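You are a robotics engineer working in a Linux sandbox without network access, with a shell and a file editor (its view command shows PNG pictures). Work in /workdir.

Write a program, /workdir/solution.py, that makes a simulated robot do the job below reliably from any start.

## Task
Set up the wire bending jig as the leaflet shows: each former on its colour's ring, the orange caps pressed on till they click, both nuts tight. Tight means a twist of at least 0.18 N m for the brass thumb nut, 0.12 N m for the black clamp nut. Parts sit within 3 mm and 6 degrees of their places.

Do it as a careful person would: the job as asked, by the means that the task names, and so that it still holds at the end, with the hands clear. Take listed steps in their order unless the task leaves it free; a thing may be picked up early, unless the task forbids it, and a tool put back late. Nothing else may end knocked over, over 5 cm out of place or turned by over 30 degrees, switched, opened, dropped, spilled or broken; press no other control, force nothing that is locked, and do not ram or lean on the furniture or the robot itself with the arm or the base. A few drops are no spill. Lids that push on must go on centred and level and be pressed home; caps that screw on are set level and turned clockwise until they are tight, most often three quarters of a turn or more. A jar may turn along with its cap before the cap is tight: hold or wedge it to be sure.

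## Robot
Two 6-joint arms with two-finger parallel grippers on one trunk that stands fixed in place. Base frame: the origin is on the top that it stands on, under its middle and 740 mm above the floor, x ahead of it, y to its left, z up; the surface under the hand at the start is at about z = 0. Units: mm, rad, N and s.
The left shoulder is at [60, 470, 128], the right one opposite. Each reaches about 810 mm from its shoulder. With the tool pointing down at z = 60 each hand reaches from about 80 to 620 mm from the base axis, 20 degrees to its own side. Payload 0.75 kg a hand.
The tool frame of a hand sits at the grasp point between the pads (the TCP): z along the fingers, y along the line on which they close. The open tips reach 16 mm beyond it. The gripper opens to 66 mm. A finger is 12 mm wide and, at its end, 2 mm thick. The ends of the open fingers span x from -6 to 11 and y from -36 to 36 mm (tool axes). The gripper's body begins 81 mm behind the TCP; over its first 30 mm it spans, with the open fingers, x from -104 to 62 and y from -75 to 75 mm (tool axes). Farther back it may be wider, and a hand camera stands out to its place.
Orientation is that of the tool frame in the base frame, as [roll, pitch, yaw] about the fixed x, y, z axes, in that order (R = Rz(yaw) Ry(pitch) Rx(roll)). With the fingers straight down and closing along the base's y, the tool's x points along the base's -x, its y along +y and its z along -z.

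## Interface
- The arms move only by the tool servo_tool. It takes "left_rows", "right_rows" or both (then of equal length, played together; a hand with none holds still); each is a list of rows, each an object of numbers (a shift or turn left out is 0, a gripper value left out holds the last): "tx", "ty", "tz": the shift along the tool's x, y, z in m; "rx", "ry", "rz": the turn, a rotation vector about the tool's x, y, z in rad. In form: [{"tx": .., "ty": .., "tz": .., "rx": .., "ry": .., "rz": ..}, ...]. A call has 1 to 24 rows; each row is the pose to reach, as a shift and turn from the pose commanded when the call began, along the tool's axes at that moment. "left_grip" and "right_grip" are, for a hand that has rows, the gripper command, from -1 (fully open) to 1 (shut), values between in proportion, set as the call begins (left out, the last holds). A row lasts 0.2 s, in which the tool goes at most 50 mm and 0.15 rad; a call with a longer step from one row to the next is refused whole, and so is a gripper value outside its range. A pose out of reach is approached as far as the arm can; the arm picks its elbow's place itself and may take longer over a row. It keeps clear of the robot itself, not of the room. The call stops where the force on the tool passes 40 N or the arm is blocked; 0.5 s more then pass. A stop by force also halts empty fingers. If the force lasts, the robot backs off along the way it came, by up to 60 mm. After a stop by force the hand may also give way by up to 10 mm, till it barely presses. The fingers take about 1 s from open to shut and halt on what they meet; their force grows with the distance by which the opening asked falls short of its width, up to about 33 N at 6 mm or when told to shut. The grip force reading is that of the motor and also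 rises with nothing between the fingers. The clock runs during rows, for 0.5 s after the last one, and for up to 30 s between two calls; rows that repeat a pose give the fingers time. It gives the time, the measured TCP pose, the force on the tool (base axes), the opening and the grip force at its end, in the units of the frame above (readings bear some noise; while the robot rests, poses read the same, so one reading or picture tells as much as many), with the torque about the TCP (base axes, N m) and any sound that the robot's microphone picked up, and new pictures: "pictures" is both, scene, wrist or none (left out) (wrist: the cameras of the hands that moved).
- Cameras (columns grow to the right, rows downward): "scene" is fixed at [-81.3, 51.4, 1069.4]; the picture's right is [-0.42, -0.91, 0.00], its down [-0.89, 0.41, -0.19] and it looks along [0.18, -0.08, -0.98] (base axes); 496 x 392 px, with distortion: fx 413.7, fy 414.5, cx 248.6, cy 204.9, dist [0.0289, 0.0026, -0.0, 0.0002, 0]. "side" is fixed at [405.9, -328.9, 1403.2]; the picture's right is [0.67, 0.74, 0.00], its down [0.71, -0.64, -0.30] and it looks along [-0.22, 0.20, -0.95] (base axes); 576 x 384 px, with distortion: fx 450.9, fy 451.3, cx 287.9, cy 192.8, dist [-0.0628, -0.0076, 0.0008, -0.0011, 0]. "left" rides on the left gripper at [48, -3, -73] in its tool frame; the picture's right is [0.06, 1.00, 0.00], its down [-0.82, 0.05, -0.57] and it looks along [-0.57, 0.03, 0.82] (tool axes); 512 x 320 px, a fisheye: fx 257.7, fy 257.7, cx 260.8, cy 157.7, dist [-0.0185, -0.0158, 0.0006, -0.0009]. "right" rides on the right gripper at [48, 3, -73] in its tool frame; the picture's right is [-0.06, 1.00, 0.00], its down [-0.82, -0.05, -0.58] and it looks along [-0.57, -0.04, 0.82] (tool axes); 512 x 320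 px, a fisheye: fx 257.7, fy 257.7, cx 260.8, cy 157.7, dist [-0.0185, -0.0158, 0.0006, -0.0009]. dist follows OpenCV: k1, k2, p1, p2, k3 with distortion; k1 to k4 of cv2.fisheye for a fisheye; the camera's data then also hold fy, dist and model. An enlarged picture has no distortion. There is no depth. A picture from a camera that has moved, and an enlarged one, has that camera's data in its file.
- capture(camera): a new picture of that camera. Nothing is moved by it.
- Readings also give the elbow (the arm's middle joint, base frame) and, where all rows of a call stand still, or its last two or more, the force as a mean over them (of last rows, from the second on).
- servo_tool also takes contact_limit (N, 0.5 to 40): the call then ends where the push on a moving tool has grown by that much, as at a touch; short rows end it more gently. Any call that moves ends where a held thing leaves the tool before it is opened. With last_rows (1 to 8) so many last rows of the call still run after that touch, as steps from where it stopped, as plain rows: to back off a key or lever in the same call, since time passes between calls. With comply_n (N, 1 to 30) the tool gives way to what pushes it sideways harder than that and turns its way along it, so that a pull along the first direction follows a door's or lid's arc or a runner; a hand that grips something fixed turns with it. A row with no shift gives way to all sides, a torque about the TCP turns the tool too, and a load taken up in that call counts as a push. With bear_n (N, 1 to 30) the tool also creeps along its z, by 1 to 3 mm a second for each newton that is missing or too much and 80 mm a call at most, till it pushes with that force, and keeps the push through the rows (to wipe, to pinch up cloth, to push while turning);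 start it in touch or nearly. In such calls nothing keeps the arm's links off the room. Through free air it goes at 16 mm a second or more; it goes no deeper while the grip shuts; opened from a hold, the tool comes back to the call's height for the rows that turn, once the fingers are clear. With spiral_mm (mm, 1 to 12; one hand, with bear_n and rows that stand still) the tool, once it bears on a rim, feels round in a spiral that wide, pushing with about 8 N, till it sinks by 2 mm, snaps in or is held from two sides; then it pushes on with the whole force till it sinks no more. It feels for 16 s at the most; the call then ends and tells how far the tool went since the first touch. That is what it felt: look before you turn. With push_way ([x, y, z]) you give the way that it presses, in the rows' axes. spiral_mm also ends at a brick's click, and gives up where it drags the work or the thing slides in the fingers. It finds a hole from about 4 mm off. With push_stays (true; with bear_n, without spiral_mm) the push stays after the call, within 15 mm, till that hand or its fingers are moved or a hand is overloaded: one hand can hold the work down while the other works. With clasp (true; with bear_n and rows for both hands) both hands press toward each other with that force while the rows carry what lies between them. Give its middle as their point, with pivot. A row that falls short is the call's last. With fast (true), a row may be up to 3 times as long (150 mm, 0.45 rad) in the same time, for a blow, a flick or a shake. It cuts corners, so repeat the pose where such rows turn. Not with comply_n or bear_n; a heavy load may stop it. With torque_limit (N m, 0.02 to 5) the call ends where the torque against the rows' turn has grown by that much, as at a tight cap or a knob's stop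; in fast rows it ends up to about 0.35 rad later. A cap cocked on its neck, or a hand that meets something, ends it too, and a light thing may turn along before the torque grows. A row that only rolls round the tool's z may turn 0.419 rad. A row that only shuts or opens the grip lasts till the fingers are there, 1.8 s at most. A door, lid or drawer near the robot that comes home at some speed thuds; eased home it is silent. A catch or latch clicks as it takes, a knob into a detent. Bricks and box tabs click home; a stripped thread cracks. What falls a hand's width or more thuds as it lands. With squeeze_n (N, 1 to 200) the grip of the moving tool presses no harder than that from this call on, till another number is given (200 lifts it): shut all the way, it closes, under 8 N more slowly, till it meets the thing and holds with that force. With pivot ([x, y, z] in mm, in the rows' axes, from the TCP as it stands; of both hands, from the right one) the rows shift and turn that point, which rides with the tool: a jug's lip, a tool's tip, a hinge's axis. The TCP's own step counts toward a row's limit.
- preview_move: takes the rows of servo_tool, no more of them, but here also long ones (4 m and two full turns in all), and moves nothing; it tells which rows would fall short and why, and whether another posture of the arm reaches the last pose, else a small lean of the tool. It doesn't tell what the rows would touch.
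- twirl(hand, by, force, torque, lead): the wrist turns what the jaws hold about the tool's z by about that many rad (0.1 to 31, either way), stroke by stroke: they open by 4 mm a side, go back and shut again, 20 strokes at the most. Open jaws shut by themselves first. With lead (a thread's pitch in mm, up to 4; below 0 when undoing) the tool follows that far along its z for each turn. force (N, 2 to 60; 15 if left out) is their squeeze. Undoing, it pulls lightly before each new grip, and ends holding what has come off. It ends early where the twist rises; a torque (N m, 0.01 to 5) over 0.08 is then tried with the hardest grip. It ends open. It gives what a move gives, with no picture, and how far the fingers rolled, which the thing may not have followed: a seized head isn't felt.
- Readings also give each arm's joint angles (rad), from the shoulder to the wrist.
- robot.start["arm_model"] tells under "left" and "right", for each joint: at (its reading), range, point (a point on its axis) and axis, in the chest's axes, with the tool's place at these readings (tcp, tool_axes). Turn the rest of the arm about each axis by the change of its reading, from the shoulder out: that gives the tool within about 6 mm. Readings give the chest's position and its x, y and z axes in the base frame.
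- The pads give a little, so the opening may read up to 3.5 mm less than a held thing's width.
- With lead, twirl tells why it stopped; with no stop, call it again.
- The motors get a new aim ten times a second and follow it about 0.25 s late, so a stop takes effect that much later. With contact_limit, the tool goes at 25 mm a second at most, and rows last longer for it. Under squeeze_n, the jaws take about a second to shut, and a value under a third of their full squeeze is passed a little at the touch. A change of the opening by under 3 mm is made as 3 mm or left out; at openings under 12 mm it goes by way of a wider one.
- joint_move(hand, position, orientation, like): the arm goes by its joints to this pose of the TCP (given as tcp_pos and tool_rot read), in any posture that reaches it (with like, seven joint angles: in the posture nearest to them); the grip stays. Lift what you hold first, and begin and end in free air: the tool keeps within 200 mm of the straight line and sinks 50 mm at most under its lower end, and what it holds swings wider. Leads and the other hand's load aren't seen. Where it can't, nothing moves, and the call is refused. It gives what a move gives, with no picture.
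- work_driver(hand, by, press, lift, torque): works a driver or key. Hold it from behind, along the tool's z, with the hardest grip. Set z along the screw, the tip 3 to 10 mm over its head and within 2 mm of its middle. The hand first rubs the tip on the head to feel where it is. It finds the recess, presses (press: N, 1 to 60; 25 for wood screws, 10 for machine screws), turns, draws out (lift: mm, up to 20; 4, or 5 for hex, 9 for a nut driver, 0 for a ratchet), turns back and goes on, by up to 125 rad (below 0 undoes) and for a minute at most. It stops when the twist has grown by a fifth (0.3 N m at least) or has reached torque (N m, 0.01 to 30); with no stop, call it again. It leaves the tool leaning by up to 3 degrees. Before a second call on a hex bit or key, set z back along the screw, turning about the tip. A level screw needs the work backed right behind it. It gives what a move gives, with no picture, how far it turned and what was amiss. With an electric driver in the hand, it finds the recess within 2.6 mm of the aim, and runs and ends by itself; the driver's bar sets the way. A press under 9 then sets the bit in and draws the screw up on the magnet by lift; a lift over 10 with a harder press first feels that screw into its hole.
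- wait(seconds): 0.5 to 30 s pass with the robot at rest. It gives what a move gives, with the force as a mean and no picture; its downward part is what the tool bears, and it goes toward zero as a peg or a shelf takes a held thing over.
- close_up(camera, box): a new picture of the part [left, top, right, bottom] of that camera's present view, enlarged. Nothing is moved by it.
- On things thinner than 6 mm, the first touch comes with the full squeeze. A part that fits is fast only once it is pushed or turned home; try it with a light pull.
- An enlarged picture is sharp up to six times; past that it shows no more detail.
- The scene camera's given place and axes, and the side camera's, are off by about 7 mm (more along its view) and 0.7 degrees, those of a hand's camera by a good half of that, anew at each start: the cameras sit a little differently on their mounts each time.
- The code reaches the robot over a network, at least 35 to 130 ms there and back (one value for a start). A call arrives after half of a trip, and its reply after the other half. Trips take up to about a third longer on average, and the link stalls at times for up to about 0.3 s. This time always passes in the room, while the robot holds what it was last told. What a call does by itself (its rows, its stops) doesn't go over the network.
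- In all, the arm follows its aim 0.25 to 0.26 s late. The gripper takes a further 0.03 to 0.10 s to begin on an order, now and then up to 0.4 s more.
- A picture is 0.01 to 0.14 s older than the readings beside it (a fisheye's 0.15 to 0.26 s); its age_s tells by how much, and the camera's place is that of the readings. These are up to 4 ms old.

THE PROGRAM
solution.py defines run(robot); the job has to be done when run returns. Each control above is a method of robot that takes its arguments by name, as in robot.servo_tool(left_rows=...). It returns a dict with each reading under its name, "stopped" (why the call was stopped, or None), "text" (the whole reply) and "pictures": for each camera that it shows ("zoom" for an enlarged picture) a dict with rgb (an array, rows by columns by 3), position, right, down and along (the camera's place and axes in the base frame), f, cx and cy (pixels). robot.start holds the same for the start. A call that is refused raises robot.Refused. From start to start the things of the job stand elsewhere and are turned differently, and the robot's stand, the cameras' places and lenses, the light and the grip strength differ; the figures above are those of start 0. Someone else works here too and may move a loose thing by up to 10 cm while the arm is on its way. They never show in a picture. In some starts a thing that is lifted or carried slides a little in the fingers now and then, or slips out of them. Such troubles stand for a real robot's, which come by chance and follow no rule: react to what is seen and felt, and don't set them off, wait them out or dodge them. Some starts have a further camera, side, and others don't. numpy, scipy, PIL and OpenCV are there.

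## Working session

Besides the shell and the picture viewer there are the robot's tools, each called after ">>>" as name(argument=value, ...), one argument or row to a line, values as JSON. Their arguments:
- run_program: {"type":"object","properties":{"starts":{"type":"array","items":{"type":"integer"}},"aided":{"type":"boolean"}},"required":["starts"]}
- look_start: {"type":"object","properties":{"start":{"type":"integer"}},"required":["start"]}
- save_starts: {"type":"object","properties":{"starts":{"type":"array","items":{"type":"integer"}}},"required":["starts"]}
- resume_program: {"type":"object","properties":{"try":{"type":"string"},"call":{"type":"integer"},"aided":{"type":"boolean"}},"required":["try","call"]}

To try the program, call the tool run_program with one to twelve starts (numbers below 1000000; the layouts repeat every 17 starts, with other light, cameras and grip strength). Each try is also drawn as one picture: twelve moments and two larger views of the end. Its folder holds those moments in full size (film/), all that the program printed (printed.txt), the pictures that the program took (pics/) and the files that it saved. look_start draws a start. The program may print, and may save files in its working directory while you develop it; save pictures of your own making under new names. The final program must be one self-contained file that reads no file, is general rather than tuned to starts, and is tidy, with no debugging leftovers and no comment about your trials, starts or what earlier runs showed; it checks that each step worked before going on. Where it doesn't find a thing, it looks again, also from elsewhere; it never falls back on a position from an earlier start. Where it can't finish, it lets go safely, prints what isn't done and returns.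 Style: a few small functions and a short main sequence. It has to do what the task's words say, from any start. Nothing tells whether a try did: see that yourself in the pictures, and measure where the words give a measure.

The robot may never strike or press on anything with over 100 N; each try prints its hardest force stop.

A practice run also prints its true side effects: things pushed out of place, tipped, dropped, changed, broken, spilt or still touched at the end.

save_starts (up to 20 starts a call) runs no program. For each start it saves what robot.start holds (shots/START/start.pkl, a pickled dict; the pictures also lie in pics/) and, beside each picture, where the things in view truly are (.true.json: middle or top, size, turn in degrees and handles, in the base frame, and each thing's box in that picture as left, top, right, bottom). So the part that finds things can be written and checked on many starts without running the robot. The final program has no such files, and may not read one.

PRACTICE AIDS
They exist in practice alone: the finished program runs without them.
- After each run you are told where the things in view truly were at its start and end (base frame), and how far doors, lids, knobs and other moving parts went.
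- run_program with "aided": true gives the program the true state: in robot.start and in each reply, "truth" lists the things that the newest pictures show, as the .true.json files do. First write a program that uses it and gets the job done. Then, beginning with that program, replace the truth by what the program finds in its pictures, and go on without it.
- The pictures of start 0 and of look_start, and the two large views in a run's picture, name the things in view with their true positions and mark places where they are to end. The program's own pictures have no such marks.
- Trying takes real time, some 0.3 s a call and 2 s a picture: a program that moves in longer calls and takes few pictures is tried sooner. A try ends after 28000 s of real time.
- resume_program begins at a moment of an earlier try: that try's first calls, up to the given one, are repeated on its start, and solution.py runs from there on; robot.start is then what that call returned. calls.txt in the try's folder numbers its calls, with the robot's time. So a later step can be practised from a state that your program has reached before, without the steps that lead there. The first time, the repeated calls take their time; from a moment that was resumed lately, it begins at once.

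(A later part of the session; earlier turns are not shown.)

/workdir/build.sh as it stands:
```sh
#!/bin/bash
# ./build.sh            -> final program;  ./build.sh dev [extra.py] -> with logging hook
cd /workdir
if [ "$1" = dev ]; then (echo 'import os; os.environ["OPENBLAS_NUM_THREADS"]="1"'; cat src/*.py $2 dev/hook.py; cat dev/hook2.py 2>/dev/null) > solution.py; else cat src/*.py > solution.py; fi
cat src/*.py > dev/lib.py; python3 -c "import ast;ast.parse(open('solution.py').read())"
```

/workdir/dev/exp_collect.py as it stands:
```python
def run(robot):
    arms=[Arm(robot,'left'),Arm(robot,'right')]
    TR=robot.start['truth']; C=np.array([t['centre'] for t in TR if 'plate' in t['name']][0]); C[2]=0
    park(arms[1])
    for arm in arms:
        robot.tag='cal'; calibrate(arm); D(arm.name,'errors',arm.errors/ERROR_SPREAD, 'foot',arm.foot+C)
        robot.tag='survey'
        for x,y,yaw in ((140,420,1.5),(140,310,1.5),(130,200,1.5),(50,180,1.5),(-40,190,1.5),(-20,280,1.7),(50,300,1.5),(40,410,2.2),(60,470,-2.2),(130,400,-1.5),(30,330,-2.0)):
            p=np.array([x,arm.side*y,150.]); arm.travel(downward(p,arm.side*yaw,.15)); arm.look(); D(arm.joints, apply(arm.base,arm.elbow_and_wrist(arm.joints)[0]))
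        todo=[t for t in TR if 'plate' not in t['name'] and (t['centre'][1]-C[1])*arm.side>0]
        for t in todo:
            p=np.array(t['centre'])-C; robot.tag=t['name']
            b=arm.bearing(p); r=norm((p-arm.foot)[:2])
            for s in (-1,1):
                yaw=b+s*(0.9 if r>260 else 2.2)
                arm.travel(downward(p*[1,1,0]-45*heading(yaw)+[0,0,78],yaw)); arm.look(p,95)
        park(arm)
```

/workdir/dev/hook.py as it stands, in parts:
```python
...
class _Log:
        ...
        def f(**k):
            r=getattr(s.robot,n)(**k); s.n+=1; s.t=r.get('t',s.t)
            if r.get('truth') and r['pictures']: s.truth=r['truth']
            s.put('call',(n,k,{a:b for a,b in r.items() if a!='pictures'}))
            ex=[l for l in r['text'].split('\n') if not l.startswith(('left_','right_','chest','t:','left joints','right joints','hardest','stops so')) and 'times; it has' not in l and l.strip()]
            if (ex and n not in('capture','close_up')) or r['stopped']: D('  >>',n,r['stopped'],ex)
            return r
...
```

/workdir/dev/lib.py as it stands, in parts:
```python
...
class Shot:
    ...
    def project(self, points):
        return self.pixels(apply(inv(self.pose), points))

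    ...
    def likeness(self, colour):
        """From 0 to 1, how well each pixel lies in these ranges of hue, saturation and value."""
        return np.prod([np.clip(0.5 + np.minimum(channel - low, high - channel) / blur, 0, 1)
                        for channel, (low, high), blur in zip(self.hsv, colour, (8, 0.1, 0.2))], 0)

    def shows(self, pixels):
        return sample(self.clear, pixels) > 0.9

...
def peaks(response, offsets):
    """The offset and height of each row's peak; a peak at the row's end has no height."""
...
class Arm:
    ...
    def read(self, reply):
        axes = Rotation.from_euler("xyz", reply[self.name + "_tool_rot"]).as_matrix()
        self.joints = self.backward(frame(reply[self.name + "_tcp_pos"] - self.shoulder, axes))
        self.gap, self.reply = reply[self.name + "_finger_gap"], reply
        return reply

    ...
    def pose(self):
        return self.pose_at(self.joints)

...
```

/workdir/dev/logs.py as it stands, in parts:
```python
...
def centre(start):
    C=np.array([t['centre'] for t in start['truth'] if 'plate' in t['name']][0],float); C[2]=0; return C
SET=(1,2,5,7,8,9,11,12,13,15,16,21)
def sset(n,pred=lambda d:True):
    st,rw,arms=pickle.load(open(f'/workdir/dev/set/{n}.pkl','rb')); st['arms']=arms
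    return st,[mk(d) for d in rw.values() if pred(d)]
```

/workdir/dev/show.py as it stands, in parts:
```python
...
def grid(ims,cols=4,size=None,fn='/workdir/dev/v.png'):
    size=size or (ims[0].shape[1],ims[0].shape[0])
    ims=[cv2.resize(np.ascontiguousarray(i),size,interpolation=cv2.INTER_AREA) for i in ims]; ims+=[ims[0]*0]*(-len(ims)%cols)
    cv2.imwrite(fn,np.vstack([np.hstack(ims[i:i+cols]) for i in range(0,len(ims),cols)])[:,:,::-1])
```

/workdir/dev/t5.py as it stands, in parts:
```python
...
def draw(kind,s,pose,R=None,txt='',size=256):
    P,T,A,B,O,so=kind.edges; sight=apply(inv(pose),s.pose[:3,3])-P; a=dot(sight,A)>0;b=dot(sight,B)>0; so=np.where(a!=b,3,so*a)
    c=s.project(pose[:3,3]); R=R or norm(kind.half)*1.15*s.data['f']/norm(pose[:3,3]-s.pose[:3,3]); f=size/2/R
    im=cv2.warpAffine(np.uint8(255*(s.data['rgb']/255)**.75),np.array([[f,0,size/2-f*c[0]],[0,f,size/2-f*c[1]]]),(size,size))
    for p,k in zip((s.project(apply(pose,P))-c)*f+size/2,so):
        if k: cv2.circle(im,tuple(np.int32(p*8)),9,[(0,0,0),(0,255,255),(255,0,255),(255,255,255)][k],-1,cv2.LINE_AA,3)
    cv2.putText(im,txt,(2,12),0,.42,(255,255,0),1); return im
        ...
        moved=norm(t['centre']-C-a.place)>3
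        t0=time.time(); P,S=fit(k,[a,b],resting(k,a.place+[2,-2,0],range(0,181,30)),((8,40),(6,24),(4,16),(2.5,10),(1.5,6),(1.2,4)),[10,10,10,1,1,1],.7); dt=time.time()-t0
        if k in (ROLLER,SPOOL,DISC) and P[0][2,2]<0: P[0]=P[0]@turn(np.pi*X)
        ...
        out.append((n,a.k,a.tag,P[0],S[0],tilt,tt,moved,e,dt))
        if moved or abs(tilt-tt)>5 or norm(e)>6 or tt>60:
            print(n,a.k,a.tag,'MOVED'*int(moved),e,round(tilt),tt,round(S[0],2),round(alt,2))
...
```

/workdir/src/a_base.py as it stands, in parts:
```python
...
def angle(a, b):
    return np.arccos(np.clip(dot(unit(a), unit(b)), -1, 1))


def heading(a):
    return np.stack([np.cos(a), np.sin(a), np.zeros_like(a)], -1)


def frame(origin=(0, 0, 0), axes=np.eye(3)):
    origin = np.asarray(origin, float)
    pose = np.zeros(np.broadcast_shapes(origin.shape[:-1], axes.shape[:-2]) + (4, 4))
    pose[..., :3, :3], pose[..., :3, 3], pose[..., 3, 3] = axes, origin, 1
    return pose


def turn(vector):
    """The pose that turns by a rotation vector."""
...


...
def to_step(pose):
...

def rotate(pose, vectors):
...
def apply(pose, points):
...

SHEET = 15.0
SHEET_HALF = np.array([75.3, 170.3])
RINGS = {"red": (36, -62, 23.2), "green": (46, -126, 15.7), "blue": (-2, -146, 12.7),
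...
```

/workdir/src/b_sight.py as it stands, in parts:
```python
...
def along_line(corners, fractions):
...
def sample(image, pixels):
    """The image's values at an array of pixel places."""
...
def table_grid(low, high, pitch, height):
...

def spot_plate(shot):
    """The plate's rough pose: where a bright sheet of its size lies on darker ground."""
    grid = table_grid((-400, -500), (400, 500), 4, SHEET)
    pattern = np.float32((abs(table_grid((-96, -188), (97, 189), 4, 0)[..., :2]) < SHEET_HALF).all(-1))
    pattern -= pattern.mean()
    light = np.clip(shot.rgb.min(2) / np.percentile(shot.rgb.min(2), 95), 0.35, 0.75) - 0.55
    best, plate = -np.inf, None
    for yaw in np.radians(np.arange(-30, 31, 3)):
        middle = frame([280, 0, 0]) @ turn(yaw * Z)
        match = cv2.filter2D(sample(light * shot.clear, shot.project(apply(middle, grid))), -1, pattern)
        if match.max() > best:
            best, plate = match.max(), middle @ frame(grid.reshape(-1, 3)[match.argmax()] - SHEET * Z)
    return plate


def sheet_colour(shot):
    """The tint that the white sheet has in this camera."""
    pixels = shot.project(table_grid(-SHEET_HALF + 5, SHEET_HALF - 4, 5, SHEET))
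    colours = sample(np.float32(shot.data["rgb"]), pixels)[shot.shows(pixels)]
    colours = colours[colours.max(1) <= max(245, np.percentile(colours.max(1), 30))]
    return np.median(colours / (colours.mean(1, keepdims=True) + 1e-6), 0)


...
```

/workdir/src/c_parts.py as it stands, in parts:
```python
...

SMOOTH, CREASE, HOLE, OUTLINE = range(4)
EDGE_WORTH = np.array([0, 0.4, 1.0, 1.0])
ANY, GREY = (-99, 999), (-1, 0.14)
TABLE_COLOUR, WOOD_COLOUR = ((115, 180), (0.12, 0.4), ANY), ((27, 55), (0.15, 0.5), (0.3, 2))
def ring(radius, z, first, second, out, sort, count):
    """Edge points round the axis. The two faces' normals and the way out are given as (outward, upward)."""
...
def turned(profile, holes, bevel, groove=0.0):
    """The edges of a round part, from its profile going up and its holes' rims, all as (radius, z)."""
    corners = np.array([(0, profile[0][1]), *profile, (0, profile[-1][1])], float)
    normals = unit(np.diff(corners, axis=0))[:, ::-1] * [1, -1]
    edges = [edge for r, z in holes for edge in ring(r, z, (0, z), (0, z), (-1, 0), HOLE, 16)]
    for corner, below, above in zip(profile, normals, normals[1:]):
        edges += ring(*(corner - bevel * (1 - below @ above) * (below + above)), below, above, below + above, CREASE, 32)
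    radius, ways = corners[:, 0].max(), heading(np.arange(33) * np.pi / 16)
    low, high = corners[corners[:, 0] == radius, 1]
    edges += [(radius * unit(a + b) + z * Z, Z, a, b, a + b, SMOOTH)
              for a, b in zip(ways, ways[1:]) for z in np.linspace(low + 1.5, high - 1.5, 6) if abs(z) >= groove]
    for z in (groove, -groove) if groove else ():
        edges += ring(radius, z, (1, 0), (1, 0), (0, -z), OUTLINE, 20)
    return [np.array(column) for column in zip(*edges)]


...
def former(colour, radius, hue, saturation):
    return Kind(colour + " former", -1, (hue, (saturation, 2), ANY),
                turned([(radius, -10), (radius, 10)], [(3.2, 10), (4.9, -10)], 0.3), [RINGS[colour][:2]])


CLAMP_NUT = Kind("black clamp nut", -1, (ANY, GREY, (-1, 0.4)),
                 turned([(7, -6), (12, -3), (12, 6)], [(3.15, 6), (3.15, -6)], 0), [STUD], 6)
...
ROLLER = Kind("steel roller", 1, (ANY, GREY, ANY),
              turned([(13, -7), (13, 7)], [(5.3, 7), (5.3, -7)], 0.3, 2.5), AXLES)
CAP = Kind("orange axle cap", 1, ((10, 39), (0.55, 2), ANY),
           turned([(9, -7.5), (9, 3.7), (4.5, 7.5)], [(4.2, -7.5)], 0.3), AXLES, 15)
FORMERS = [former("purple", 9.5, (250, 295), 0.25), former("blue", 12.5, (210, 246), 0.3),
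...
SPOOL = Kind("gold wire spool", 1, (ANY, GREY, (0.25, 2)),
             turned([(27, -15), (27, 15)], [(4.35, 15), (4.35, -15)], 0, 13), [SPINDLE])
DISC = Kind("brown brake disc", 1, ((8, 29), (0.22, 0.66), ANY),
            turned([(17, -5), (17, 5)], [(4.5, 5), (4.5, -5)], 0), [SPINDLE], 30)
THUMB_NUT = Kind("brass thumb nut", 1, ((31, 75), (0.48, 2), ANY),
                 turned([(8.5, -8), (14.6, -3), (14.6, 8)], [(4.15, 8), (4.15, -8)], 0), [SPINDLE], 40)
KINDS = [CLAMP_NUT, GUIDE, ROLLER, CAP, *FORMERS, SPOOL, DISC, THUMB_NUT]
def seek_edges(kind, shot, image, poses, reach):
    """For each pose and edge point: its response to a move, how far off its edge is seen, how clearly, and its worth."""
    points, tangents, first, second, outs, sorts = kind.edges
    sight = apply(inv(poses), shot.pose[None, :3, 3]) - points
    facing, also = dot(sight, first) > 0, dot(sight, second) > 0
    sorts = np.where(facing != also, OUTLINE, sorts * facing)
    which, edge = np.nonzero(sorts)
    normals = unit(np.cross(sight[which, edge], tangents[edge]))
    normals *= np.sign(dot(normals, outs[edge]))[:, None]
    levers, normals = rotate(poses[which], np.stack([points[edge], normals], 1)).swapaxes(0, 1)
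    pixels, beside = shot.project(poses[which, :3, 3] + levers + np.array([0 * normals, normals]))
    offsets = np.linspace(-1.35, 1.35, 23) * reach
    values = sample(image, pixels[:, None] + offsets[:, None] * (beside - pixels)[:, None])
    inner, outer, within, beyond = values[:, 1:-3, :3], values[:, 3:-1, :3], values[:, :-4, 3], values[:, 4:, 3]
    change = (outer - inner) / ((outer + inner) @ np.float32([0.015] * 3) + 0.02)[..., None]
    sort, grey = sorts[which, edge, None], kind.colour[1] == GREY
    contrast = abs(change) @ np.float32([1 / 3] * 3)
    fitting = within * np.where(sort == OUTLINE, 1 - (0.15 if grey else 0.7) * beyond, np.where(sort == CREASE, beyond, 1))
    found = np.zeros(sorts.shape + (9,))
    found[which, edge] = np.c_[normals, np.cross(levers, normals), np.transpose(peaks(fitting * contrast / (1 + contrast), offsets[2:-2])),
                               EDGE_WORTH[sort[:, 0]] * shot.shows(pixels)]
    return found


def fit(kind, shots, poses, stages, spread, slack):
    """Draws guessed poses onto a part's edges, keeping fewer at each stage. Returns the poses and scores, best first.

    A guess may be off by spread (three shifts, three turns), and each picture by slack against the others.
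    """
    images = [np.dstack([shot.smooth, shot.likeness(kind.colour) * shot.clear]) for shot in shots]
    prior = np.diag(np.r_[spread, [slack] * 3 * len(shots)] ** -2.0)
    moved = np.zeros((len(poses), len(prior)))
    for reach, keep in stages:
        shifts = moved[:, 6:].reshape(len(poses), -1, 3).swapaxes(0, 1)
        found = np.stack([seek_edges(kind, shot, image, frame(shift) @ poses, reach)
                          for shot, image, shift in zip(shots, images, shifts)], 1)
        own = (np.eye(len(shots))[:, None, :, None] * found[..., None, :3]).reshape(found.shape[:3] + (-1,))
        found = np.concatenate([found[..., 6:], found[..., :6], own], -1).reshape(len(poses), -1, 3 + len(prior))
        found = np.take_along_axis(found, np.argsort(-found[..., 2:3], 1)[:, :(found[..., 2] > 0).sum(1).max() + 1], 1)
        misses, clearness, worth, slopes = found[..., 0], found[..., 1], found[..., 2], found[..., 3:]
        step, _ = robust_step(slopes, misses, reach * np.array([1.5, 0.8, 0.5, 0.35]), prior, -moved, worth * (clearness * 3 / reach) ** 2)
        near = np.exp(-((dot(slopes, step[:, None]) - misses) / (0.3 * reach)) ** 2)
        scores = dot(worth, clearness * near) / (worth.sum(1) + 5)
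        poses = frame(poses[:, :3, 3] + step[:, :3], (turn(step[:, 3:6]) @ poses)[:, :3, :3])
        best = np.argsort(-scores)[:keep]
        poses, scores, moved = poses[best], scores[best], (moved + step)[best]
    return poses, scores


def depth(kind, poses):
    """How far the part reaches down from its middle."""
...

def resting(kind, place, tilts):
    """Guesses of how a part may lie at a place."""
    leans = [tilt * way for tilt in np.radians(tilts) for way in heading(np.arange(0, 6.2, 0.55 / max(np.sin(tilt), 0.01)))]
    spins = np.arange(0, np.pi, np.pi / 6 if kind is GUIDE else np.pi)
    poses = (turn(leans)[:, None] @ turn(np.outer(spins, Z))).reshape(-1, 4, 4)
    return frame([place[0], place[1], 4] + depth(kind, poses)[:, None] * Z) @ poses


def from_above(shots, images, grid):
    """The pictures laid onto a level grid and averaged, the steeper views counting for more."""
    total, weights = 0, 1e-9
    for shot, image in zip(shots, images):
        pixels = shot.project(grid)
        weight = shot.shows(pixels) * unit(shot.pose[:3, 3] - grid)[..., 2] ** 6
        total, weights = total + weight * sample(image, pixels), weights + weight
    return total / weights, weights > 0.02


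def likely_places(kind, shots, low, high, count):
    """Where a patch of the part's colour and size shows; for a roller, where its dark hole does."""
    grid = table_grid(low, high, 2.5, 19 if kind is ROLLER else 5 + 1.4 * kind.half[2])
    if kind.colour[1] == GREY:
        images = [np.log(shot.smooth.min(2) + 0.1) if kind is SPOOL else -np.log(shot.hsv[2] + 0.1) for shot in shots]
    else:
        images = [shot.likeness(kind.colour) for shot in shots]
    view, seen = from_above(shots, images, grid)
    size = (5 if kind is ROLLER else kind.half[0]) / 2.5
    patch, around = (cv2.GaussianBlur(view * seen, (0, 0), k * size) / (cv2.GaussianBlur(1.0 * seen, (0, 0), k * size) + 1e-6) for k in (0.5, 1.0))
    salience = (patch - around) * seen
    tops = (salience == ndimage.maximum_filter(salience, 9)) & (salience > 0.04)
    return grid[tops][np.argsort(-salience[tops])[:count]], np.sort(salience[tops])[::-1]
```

View /workdir/dev/v.png

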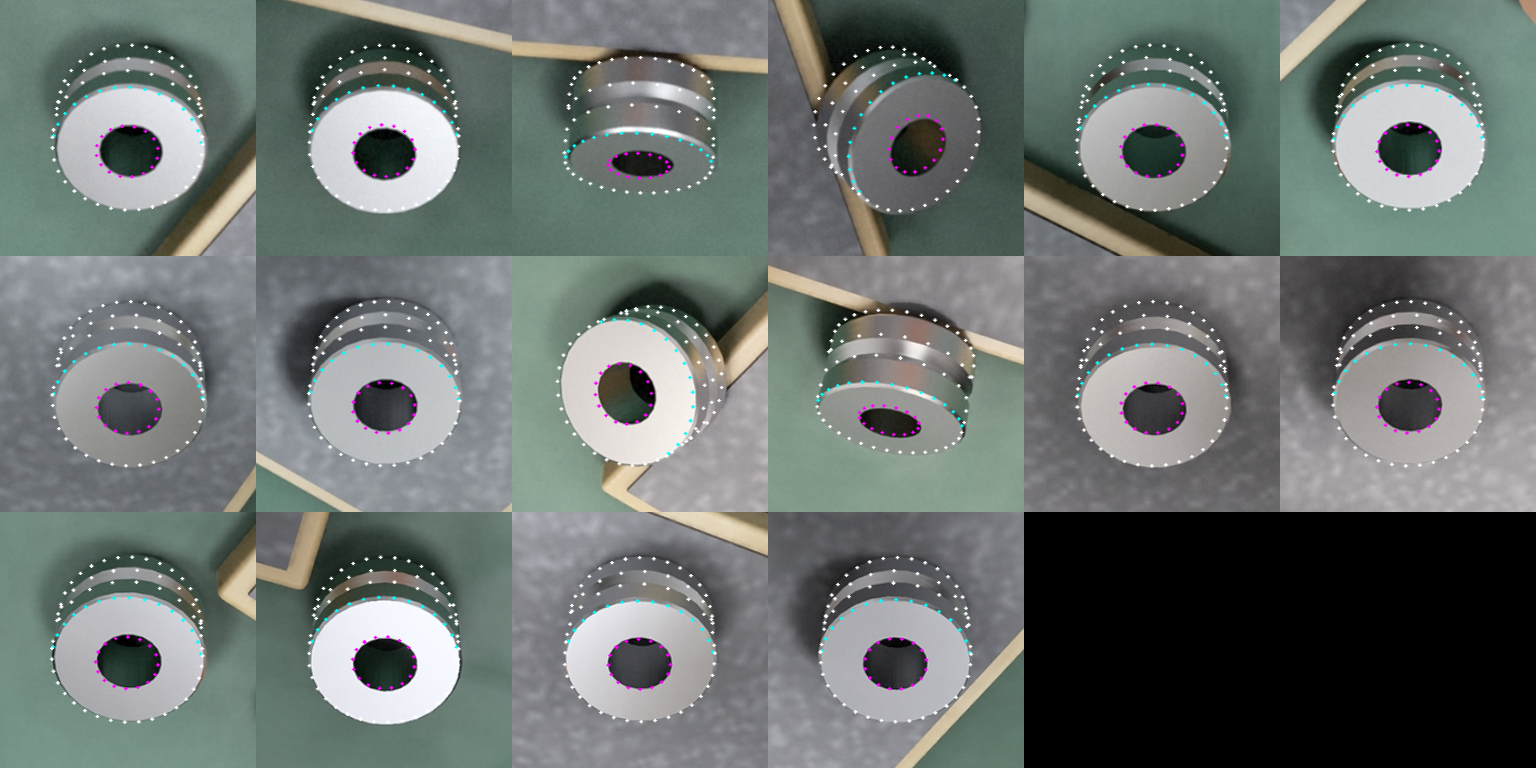

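```bash
cd /workdir && python3 - <<'E'
s=open('src/c_parts.py').read()
s=s.replace("SMOOTH, CREASE, HOLE, OUTLINE = range(4)\nEDGE_WORTH = np.array([0, 0.4, 1.0, 1.0])","SMOOTH, CREASE, GROOVE, HOLE, OUTLINE = range(5)\nEDGE_WORTH = np.array([0, 0.7, 0.6, 1.0, 1.0])")
s=s.replace("(0, -z), OUTLINE, 20)","(0, -z), GROOVE, 20)")
s=s.replace("""        edges += ring(*(corner - bevel * (1 - below @ above) * (below + above)), below, above, below + above, CREASE, 32)
""","""        out, sort = below + above, CREASE if below @ above < 0.72 else SMOOTH
        edges += ring(*(corner - bevel * (1 - below @ above) * out), below, above, out, sort, 32)
""")
s=s.replace("turned([(9, -7.5), (9, 3.7), (4.5, 7.5)], [(4.2, -7.5)], 0.3)","turned([(8.9, -7.5), (8.9, 4.1), (4.4, 7.5)], [(3.2, -6.8)], 0.2)")
s=s.replace("turned([(13, -7), (13, 7)], [(5.3, 7), (5.3, -7)], 0.3, 2.5)","turned([(12.9, -7), (12.9, 7)], [(5.3, 7), (5.3, -7)], 0.2, 2)")
s=s.replace("[(4.35, 15), (4.35, -15)], 0, 13)","[(4.5, 15), (4.5, -15)], 0, 12.5)").replace("(4.9, -10)], 0.3)","(4.8, -10)], 0.25)")
s=s.replace("turned([(8.5, -8), (14.6, -3), (14.6, 8)], [(4.15, 8), (4.15, -8)], 0)","turned([(9, -7.5), (14.6, -3), (14.6, 7.5)], [(4.15, 7.5), (4.15, -7.5)], 0)")
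s=s.replace("    sorts = np.where(facing != also, OUTLINE, sorts * facing)","    sorts = np.where(facing != also, OUTLINE, sorts * facing * ((sorts != GROOVE) | (reach < 2.2)))")
s=s.replace("peaks(fitting * contrast / (1 + contrast), offsets[2:-2])","peaks(fitting * contrast / (1 + contrast) / (1 + 0.4 * (offsets[2:-2] / reach) ** 2), offsets[2:-2])")
s=s.replace("/ (worth.sum(1) + 5)","/ np.sqrt(70 * len(shots) * (worth.sum(1) + 5))")
s=s.replace('''def resting(kind, place, tilts):
    """Guesses of how a part may lie at a place."""
''','''def attitudes(kind, tilts):
    """Ways in which a part may be turned, about 30 degrees apart."""
''').replace('''    poses = (turn(leans)[:, None] @ turn(np.outer(spins, Z))).reshape(-1, 4, 4)
    return frame([place[0], place[1], 4] + depth(kind, poses)[:, None] * Z) @ poses
''','''    return (turn(leans)[:, None] @ turn(np.outer(spins, Z))).reshape(-1, 4, 4)


def locate(kind, shots, place):
    """The pose of a part that lies about there, and how well it matches these close views."""
    turns, spread = attitudes(kind, range(0, 181, 30)), np.array([10, 10, 10, 1, 1, 1])
    poses, _ = fit(kind, shots, frame([*place[:2], 4] + depth(kind, turns)[:, None] * Z) @ turns,
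                   ((8, 40), (6, 20), (4, 10), (2.5, 5)), spread, 0.7)
    poses = np.concatenate([poses, frame(poses[0, :3, 3]) @ turns])
    poses, _ = fit(kind, shots, poses, ((3.5, 30), (2.5, 12), (2, 4)), spread / 5, 0.7)
    flipped = frame(np.outer([-3, 0, 3], Z)) @ turn(np.pi * X)
    poses = np.concatenate([poses, poses[0] @ flipped])
    poses, scores = fit(kind, shots, poses, ((2, 7), (1.5, 7), (1.2, 7)), spread / 5, 0.7)
    return poses, scores
''')
open('src/c_parts.py','w').write(s)
s=open('dev/t5.py').read()
a=s.index("P,S=fit("); b=s.index("; dt=")
s=s[:a]+"P,S=locate(k,[a,b],a.place+np.random.normal(0,2.5,3))"+s[b:]
s=s.replace("or tt>60:","or (alt>.9*S[0] and k not in(ROLLER,SPOOL,DISC)):")
open('dev/t5.py','w').write(s)
E
./build.sh dev dev/exp_collect.py; cd dev; export OPENBLAS_NUM_THREADS=1; python3 t5.py
```

```text
1 23 gold wire spool MOVED [-1.3 -5.4  5.1] 45 0 0.1 0.1
1 35 orange axle cap  [-1.1 -0.1 -1.3] 1 0 0.46 0.42
1 39 orange axle cap  [-1.2 -0.8 -1. ] 1 0 0.4 0.37
2 37 orange axle cap  [-0.1  0.6 -0.4] 1 0 0.42 0.38
2 71 purple former  [-0.7  2.5 -1.5] 88 90 0.34 0.31
5 35 orange axle cap  [-1.2 -0.7 -0.9] 1 0 0.4 0.37
5 39 orange axle cap  [-0.   0.1 -0.5] 1 0 0.42 0.38
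7 35 orange axle cap MOVED [-1.7 -0.4 -6.7] 0 0 0.0 0
7 37 orange axle cap  [-1.2 -0.8 -0. ] 1 0 0.45 0.42
7 39 orange axle cap  [-0.1 -0.4 -0.5] 1 0 0.39 0.36
8 35 orange axle cap  [-0.8 -0.   0.2] 1 0 0.39 0.36
8 37 orange axle cap  [-0.4  0.5  1.9] 1 0 0.41 0.38
8 39 orange axle cap  [-0.2  0.1 -0.4] 1 0 0.39 0.36
9 37 orange axle cap  [ 0.1  0.4 -0.5] 1 0 0.42 0.38
9 39 orange axle cap  [ 0.1 -0.3 -0.3] 1 0 0.43 0.39
9 71 purple former  [-1.6  0.8 -0.8] 88 90 0.38 0.37
11 35 orange axle cap  [-1.4 -0.2 -0.7] 1 0 0.41 0.37
11 39 orange axle cap  [-0.   0.3 -0.5] 1 0 0.4 0.36
12 37 orange axle cap  [-0.   0.3 -0.7] 1 0 0.48 0.43
12 39 orange axle cap  [-0.1  0.  -0.2] 0 0 0.44 0.4
13 23 gold wire spool MOVED [-5.8 -0.3 19.4] 76 0 0.03 0.03
13 35 orange axle cap  [-0.8 -0.4 -1.5] 1 0 0.45 0.41
15 27 steel roller  [ 2.9 -3.7 -4.5] 7 0 0.22 0.22
15 29 steel roller MOVED [ 6.6 -4.6 -0.4] 78 0 0.04 0.04
15 35 orange axle cap  [-0.1 -0.7  0.3] 1 0 0.4 0.36
15 37 orange axle cap  [0.3 0.3 0.7] 1 0 0.4 0.37
15 39 orange axle cap  [0.6 1.1 0.5] 1 0 0.44 0.4
16 29 steel roller  [ 6.8  2.8 -7.5] 10 0 0.23 0.22
16 39 orange axle cap  [ 0.9 -0.1 -0. ] 1 0 0.49 0.45
21 35 orange axle cap  [-0.6 -0.   0.1] 1 0 0.46 0.42
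21 37 orange axle cap  [-1.3  0.3 -0.9] 1 0 0.43 0.4
slotted wire guide   [31.7 39.3 52.8] tilt err [0.3 0.7] [-1.2  1.3 -0.7] [0.6 0.9 0.8] 0.35
steel roller         [21.9 46.  55.2] tilt err [1.1 1.8] [-0.1  0.2 -0.6] [1.4 1.  1.5] 0.15
orange axle cap      [38.6 43.  58.3] tilt err [1.  1.9] [-0.3  0.1 -0.3] [0.6 0.6 0.6] 0.16
purple former        [33.7 47.1 53.1] tilt err [0.9 2.3] [-1.3  1.4 -0.4] [0.6 0.8 0.8] 0.17
blue former          [46.6 52.  55.1] tilt err [0.9 1.2] [-1.   1.  -0.2] [0.4 0.9 0.5] 0.16
green former         [35.4 44.9 48.3] tilt err [1.1 1.5] [-1.5  1.7 -0.6] [0.6 0.7 1. ] 0.16
yellow former        [53.9 59.6 65.1] tilt err [0.5 0.8] [-1.4  1.5 -0.3] [0.8 0.5 0.4] 0.16
red former           [49.6 54.1 56.7] tilt err [0.4 0.6] [-1.2  0.9 -0.8] [0.5 0.5 0.5] 0.16
gold wire spool      [54.5 65.4 70.4] tilt err [0.4 0.7] [-0.1  0.5 -0.1] [0.7 0.4 0.8] 0.15
brown brake disc     [33.2 50.8 59.4] tilt err [0.3 0.6] [-0.   0.2 -0.7] [0.5 0.4 0.9] 0.16
brass thumb nut      [38.4 48.6 54.1] tilt err [0.7 1. ] [-0.2  0.5 -0.1] [0.3 0.6 0.9] 0.16
```

View /workdir/dev/v.png

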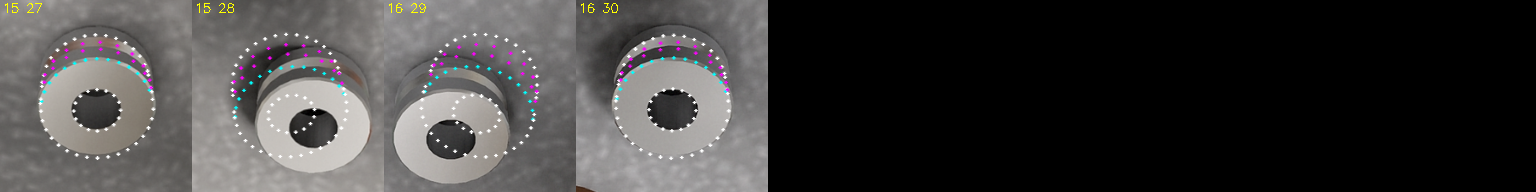

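```bash
cd /workdir && python3 - <<'E'
s=open('src/c_parts.py').read()
a=s.index('def locate'); b=s.index('    poses = np.concatenate([poses, frame(poses[0')
s=s[:a]+'''def guesses(kind, place, turns):
    """Poses in which a part may lie about there, on the table or on a mat."""
    upright = turns[turns[:, 2, 2] > 0.99]
    poses = np.concatenate([turns, *(frame(5 * way) @ upright for way in heading(np.arange(5) * 1.26))])
    poses = frame([*place[:2], 0] + depth(kind, poses)[:, None] * Z) @ poses
    return np.concatenate([poses, frame(MAT_HEIGHT * Z) @ poses])


def glimpse(kind, shots, place):
    """The rough pose of a part that may lie about there, and how well it matches these wide views."""
    rim = place + norm(kind.half) * heading(np.arange(6) * 1.05)
    shots = sorted(shots, key=lambda shot: norm(shot.pose[:3, 3] - place) - 40 * shot.shows(shot.project(rim)).sum())
    shots = [shot for shot in shots if shot.shows(shot.project(place))][:3] or shots[:1]
    turns = attitudes(kind, (0, 30, 90, 180) if kind is CAP else (0, 30, 90))
    poses, scores = fit(kind, shots, guesses(kind, place, turns), ((6, 16), (4.5, 6), (3.5, 3), (3, 1)), [6, 6, 4, 0.3, 0.3, 0.3], 1.2)
    return poses[0], scores[0]


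def locate(kind, shots, place):
    """The pose of a part that lies about there, and how well it matches these close views."""
    turns, spread = attitudes(kind, range(0, 181, 30)), np.array([10, 10, 10, 1, 1, 1])
    poses, _ = fit(kind, shots, guesses(kind, place, turns), ((7, 40), (5, 20), (3.5, 10), (2.5, 5)), spread / 2, 0.7)
'''+s[b:]
s=s.replace("    images = [np.dstack([shot.smooth, shot.likeness(kind.colour) * shot.clear]) for shot in shots]","    images = [np.dstack([shot.smooth, shot.likeness(kind.colour) * shot.clear]) for shot in shots]")
open('src/c_parts.py','w').write(s)
s=open('src/a_base.py').read()
s=s.replace("SHEET = 15.0\n","SHEET, MAT_HEIGHT = 15.0, 10.0\nMAT_HALF = np.array([90.0, 100.0])\n"); open('src/a_base.py','w').write(s)
E
./build.sh dev dev/exp_collect.py; cd dev; export OPENBLAS_NUM_THREADS=1; sed -i 's/alt>.9\*/alt>.95*/' t5.py; python3 t5.py | head -12 > o5.txt &
cd /workdir/dev; cat > t9.py <<'E'
from logs import *; from lib import *; from show import grid; from t5 import draw,K
import time
from collections import defaultdict
np.set_printoptions(precision=2,suppress=True,linewidth=220)
T=defaultdict(list);F=defaultdict(list);ims=[]
for n in SET:
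    st,sh=sset(n,lambda d:d['tag']=='survey'); C=centre(st); t0=time.time()
    for k in KINDS:
        S=[s for s in sh if (s.arm=='left')==(k.side>0)]
        lo,hi=((-170,172),(260,560)) if k.side>0 else ((-170,-560),(260,-172))
        pl,sal=likely_places(k,S,lo,hi,9 if k.colour[1]==GREY else 3+len(k.seats)); tr=[t for t in S[-1].truth if t['name']==k.name]; hit=set(); res=[]
        for i,p in enumerate(pl):
            P,sc=glimpse(k,S,p); res.append((sc,i,P,sal[i])); d=[norm(t['centre']-C-P[:3,3]) for t in tr]
            near=min(S[-1].truth,key=lambda t:norm(t['centre']-C-P[:3,3]))
            if d and min(d)<9: T[k.name].append((sc,i,min(d),sal[i],n)); hit.add(np.argmin(d))
            else: F[k.name].append((round(float(sc),2),n,near['name'][:8] if norm(near['centre']-C-P[:3,3])<22 else P[:2,3].round().tolist()))
        if len(hit)<len(tr): print('MISS',n,k.name,[t['centre']-C for j,t in enumerate(tr) if j not in hit])
        if k is CLAMP_NUT:
            sc,i,P,sl=max(res,key=lambda r:r[0]); print(n,'nut',P[:3,3],round(np.degrees(angle(P[:3,2],Z))),i,round(sl,2),np.sort([r[0] for r in res])[::-1][:3])
            ims+=[draw(k,s,P,txt=str(n),size=128) for s in sorted(S,key=lambda s:norm(s.pose[:3,3]-P[:3,3])-999*s.shows(s.project(P[:3,3])))[:2]]
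print(time.time()-t0)
for k in K:
    if T[k]: print(f'{k:20}',np.min(T[k],0),np.max(T[k],0),sorted(F[k],key=lambda f:-f[0])[:4])
grid(ims,12)
E
python3 t9.py; wait; cat o5.txt
```

```text
1 nut [  12.45 -429.99   15.86] 66 0 0.37 [0.23 0.22 0.21]
2 nut [ -36.87 -422.35   18.98] 65 1 0.29 [0.19 0.17 0.16]
5 nut [  91.83 -426.73   12.16] 5 4 0.21 [0.27 0.17 0.16]
MISS 5 slotted wire guide [array([ 140., -303.,   16.])]
7 nut [ -55.19 -177.39   11.77] 95 6 0.25 [0.22 0.22 0.21]
8 nut [ 141.24 -246.71    9.34] 4 3 0.23 [0.35 0.18 0.16]
9 nut [ 141.49 -297.6     6.03] 4 0 0.28 [0.36 0.27 0.18]
MISS 9 slotted wire guide [array([ -45., -454.,    7.])]
11 nut [ 124.34 -338.68   17.34] 4 0 0.26 [0.39 0.3  0.16]
MISS 11 slotted wire guide [array([ -49., -442.,    7.])]
12 nut [ 121.27 -316.09   16.54] 3 2 0.28 [0.3  0.2  0.17]
13 nut [  30.83 -427.56   24.34] 97 0 0.32 [0.22 0.22 0.19]
15 nut [  20.66 -418.98    8.32] 49 0 0.38 [0.27 0.23 0.15]
16 nut [ -20.84 -273.51    8.68] 106 0 0.42 [0.32 0.3  0.22]
21 nut [  36.89 -402.54   19.64] 71 0 0.28 [0.29 0.23 0.18]
MISS 21 slotted wire guide [array([  92., -175.,    7.])]
4.736560583114624
slotted wire guide   [0.2  0.   0.62 0.18 1.  ] [ 0.47  6.    8.81  0.39 16.  ] [(0.26, 16, [-167.0, -395.0]), (0.23, 13, [5.0, -370.0]), (0.19, 1, [-34.0, -420.0]), (0.19, 15, [-171.0, -398.0])]
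steel roller         [0.17 0.   0.47 0.35 1.  ] [ 0.55  4.    6.23  0.64 21.  ] [(0.35, 5, [-73.0, 423.0]), (0.32, 7, [-67.0, 553.0]), (0.31, 9, [-67.0, 554.0]), (0.3, 1, [-71.0, 470.0])]
orange axle cap      [0.27 0.   0.39 0.25 1.  ] [ 0.43  2.    7.02  0.44 21.  ] [(0.14, 11, 'brass th'), (0.13, 9, 'brass th'), (0.11, 7, 'brown br'), (0.11, 15, 'brass th')]
purple former        [0.24 0.   1.22 0.37 1.  ] [ 0.49  0.    4.15  0.43 21.  ] [(0.04, 1, [193.0, -166.0])]
blue former          [0.28 0.   0.52 0.39 1.  ] [ 0.48  0.    4.3   0.43 21.  ] [(0.05, 5, [223.0, -180.0]), (0.05, 8, [211.0, -172.0]), (0.05, 16, [221.0, -168.0]), (0.04, 7, [211.0, -177.0])]
green former         [0.28 0.   1.41 0.39 1.  ] [ 0.44  0.    4.8   0.44 21.  ] [(0.04, 8, [233.0, -170.0]), (0.02, 2, [199.0, -213.0]), (0.02, 5, [241.0, -174.0]), (0.02, 7, [228.0, -171.0])]
yellow former        [0.3  0.   0.69 0.37 1.  ] [ 0.51  0.    7.79  0.44 21.  ] [(0.07, 11, [194.0, -173.0]), (0.06, 15, [184.0, -184.0]), (0.04, 1, [193.0, -202.0]), (0.04, 2, [167.0, -186.0])]
red former           [0.28 0.   0.5  0.37 1.  ] [ 0.47  0.    2.28  0.45 21.  ] [(0.06, 11, [230.0, -170.0]), (0.05, 1, [231.0, -197.0]), (0.05, 2, [199.0, -171.0]), (0.05, 15, [211.0, -167.0])]
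gold wire spool      [0.35 0.   0.53 0.26 1.  ] [ 0.56  1.    3.09  0.34 21.  ] [(0.33, 21, [187.0, 209.0]), (0.27, 9, [197.0, 201.0]), (0.27, 16, [192.0, 173.0]), (0.26, 12, [204.0, 204.0])]
brown brake disc     [0.24 0.   0.87 0.36 1.  ] [ 0.46  0.    5.17  0.46 21.  ] [(0.09, 1, 'orange a'), (0.09, 5, 'orange a'), (0.09, 11, 'orange a'), (0.09, 21, 'orange a')]
brass thumb nut      [0.21 0.   1.18 0.29 1.  ] [ 0.44  0.    5.57  0.43 21.  ] [(0.09, 13, 'orange a'), (0.08, 2, 'orange a'), (0.08, 12, 'gold wir'), (0.08, 16, 'orange a')]
1 23 gold wire spool MOVED [-5.   4.4 19.2] 64 0 0.13 0.11
7 35 orange axle cap MOVED [ -0.9   0.2 -10.7] 0 0 0.0 0
9 71 purple former  [-1.6  0.8 -0.8] 88 90 0.39 0.37
13 23 gold wire spool MOVED [-4.1 -4.8 15.4] 60 0 0.06 0.06
15 29 steel roller MOVED [ 1.6 -3.2 -3.7] 28 0 0.02 0.02
slotted wire guide   [31.8 39.3 52.8] tilt err [0.3 0.6] [-1.2  1.3 -0.7] [0.6 0.9 0.8] 0.59
steel roller         [35.4 46.4 54.7] tilt err [1.1 1.7] [-0.3  0.3 -0.3] [0.6 0.6 0.6] 0.18
orange axle cap      [38.1 42.9 58.5] tilt err [1.1 1.9] [-0.3  0.1 -0.3] [0.6 0.6 0.6] 0.19
purple former        [33.3 47.1 53.1] tilt err [0.9 2.2] [-1.3  1.4 -0.4] [0.6 0.8 0.7] 0.22
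blue former          [47.4 52.  55.3] tilt err [0.9 1.1] [-1.   1.  -0.2] [0.4 0.9 0.4] 0.22
green former         [34.7 45.1 48.2] tilt err [1.1 1.5] [-1.5  1.7 -0.6] [0.6 0.7 1.1] 0.21
yellow former        [53.  59.8 65.1] tilt err [0.6 0.9] [-1.4  1.5 -0.3] [0.8 0.5 0.4] 0.2
```

View /workdir/dev/v.png

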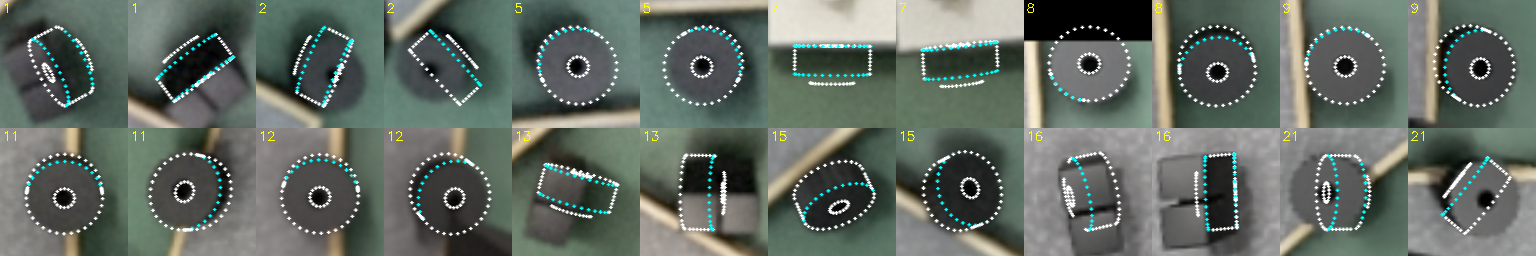

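```bash
cd /workdir && python3 - <<'E'
s=open('src/c_parts.py').read()
a=s.index('def from_above'); b=s.index('def likely_places'); fa=s[a:b]; s=s[:a]+s[b:]
open('src/c_parts.py','w').write(s)
s=open('src/b_sight.py').read()
a=s.index('def spot_plate'); b=s.index('def sheet_colour')
s=s[:a]+fa+'''def spot(view, grid, half, yaws):
    """The pose of the rectangle inside which a view from above is most positive, and round which most negative."""
    cells, yaws = table_grid((-220, -220), (221, 221), grid[1, 0, 0] - grid[0, 0, 0], 0), np.radians(yaws)
    outside = ((abs(rotate(turn(-yaw * Z), cells)[..., :2]) - half).max(-1) for yaw in yaws)
    matches = np.array([cv2.filter2D(view, -1, np.clip(-out, -1, 1) * (out < 14), borderType=cv2.BORDER_CONSTANT)
                        for out in outside])
    k, i, j = np.unravel_index(matches.argmax(), matches.shape)
    return frame(grid[i, j] * [1, 1, 0]) @ turn(yaws[k] * Z)


def spot_plate(shot):
    """The plate's rough pose in the base frame: where a bright sheet of its size lies on darker ground."""
    grid = table_grid((-120, -500), (680, 500), 4, SHEET)
    light = np.clip(shot.rgb.min(2) / np.percentile(shot.rgb.min(2), 95), 0.35, 0.75) - 0.55
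    return spot(sample(light * shot.clear, shot.project(grid)), grid, SHEET_HALF, range(-30, 31, 3))


'''+s[b:]
open('src/b_sight.py','w').write(s)
E
./build.sh dev dev/exp_collect.py; cd dev; cat > t10.py <<'E'
from logs import *; from lib import *; from show import grid
np.set_printoptions(precision=1,suppress=True,linewidth=220)
def poly(im,s,P,col,f=1):
    P=along_line(np.vstack([P,P[:1]]),np.arange(20)/20); cv2.polylines(im,[np.int32((s.project(P)+.5)*f*8)],True,col,1,cv2.LINE_AA,3)
ims=[]
for n in SET:
    st,sh=sset(n,lambda d:d['tag'] in('survey','cal') and d['place'] is None and (d['tag']=='survey' or 'tracked' in d)); C=centre(st)
    off=[0.5-s.likeness(TABLE_COLOUR) for s in sh]
    def sp(lo,hi,z,half,yaws):
        g=table_grid(lo,hi,2,z); return spot(from_above(sh,off,g)[0],g,half,yaws)
    M=[sp((-120,180),(200,500),10,MAT_HALF,range(-12,13)),sp((-120,-500),(200,-180),10,MAT_HALF,range(-12,13))]
    L=sp((150,-260),(260,260),0,(10,195),range(-8,9))
    print(n,[to_step(m)[[0,1,5]]*[1,1,57.3] for m in M+[L]])
    if n in (1,11,21):
      S=[s for s in sh if s.tag=='survey']
      for s in (S[13],S[21] if n!=11 else S[18]):
        im=cv2.resize(np.uint8(255*(s.data['rgb']/255)**.7),None,fx=1.5,fy=1.5,interpolation=cv2.INTER_CUBIC)
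        for m in M: poly(im,s,apply(m,np.array([(1,1,1),(1,-1,1),(-1,-1,1),(-1,1,1)])*[*MAT_HALF,10]),(255,0,0),1.5)
        poly(im,s,apply(L,np.array([(-10,195,0),(-10,-195,0),(-10+130,-195,225),(-10+130,195,225)])),(255,0,0),1.5)
        a=st['arms'][s.arm]; foot=apply(a['base'],a['errors'][10:13])*[1,1,0]
        poly(im,s,foot+108*heading(np.arange(8)*np.pi/4+np.pi/8)+10*Z,(255,255,0),1.5)
        ims.append(im)
grid(ims,2)
E
python3 t10.py
```

```text
1 [array([ 40., 308.,  -1.]), array([  32., -304.,    4.]), array([190., -40.,  -2.])]
2 [array([ 40., 308.,  -1.]), array([  40., -308.,    1.]), array([176.,  50.,  -3.])]
5 [array([ 40., 308.,  -1.]), array([  40., -308.,    1.]), array([198.,   0.,   0.])]
7 [array([ 40., 310.,  -1.]), array([  38., -308.,    1.]), array([188., -42.,   0.])]
8 [array([ 40., 308.,   1.]), array([  38., -296.,    3.]), array([200.,  26.,  -3.])]
9 [array([ 40., 308.,  -1.]), array([  40., -310.,    4.]), array([198.,  -8.,   0.])]
11 [array([ 40., 308.,  -1.]), array([  40., -308.,    1.]), array([188., -12.,  -2.])]
12 [array([ 40., 310.,  -1.]), array([  40., -308.,   -1.]), array([198.,  -4.,  -2.])]
13 [array([ 40., 310.,  -1.]), array([  38., -308.,   -1.]), array([208., -22.,   0.])]
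15 [array([ 32., 308.,   4.]), array([  40., -308.,   -1.]), array([180., -28.,  -2.])]
16 [array([ 34., 302.,   3.]), array([  40., -308.,   -1.]), array([194.,  14.,   0.])]
21 [array([ 40., 310.,  -1.]), array([  40., -308.,    1.]), array([196.,  46.,   2.])]
```

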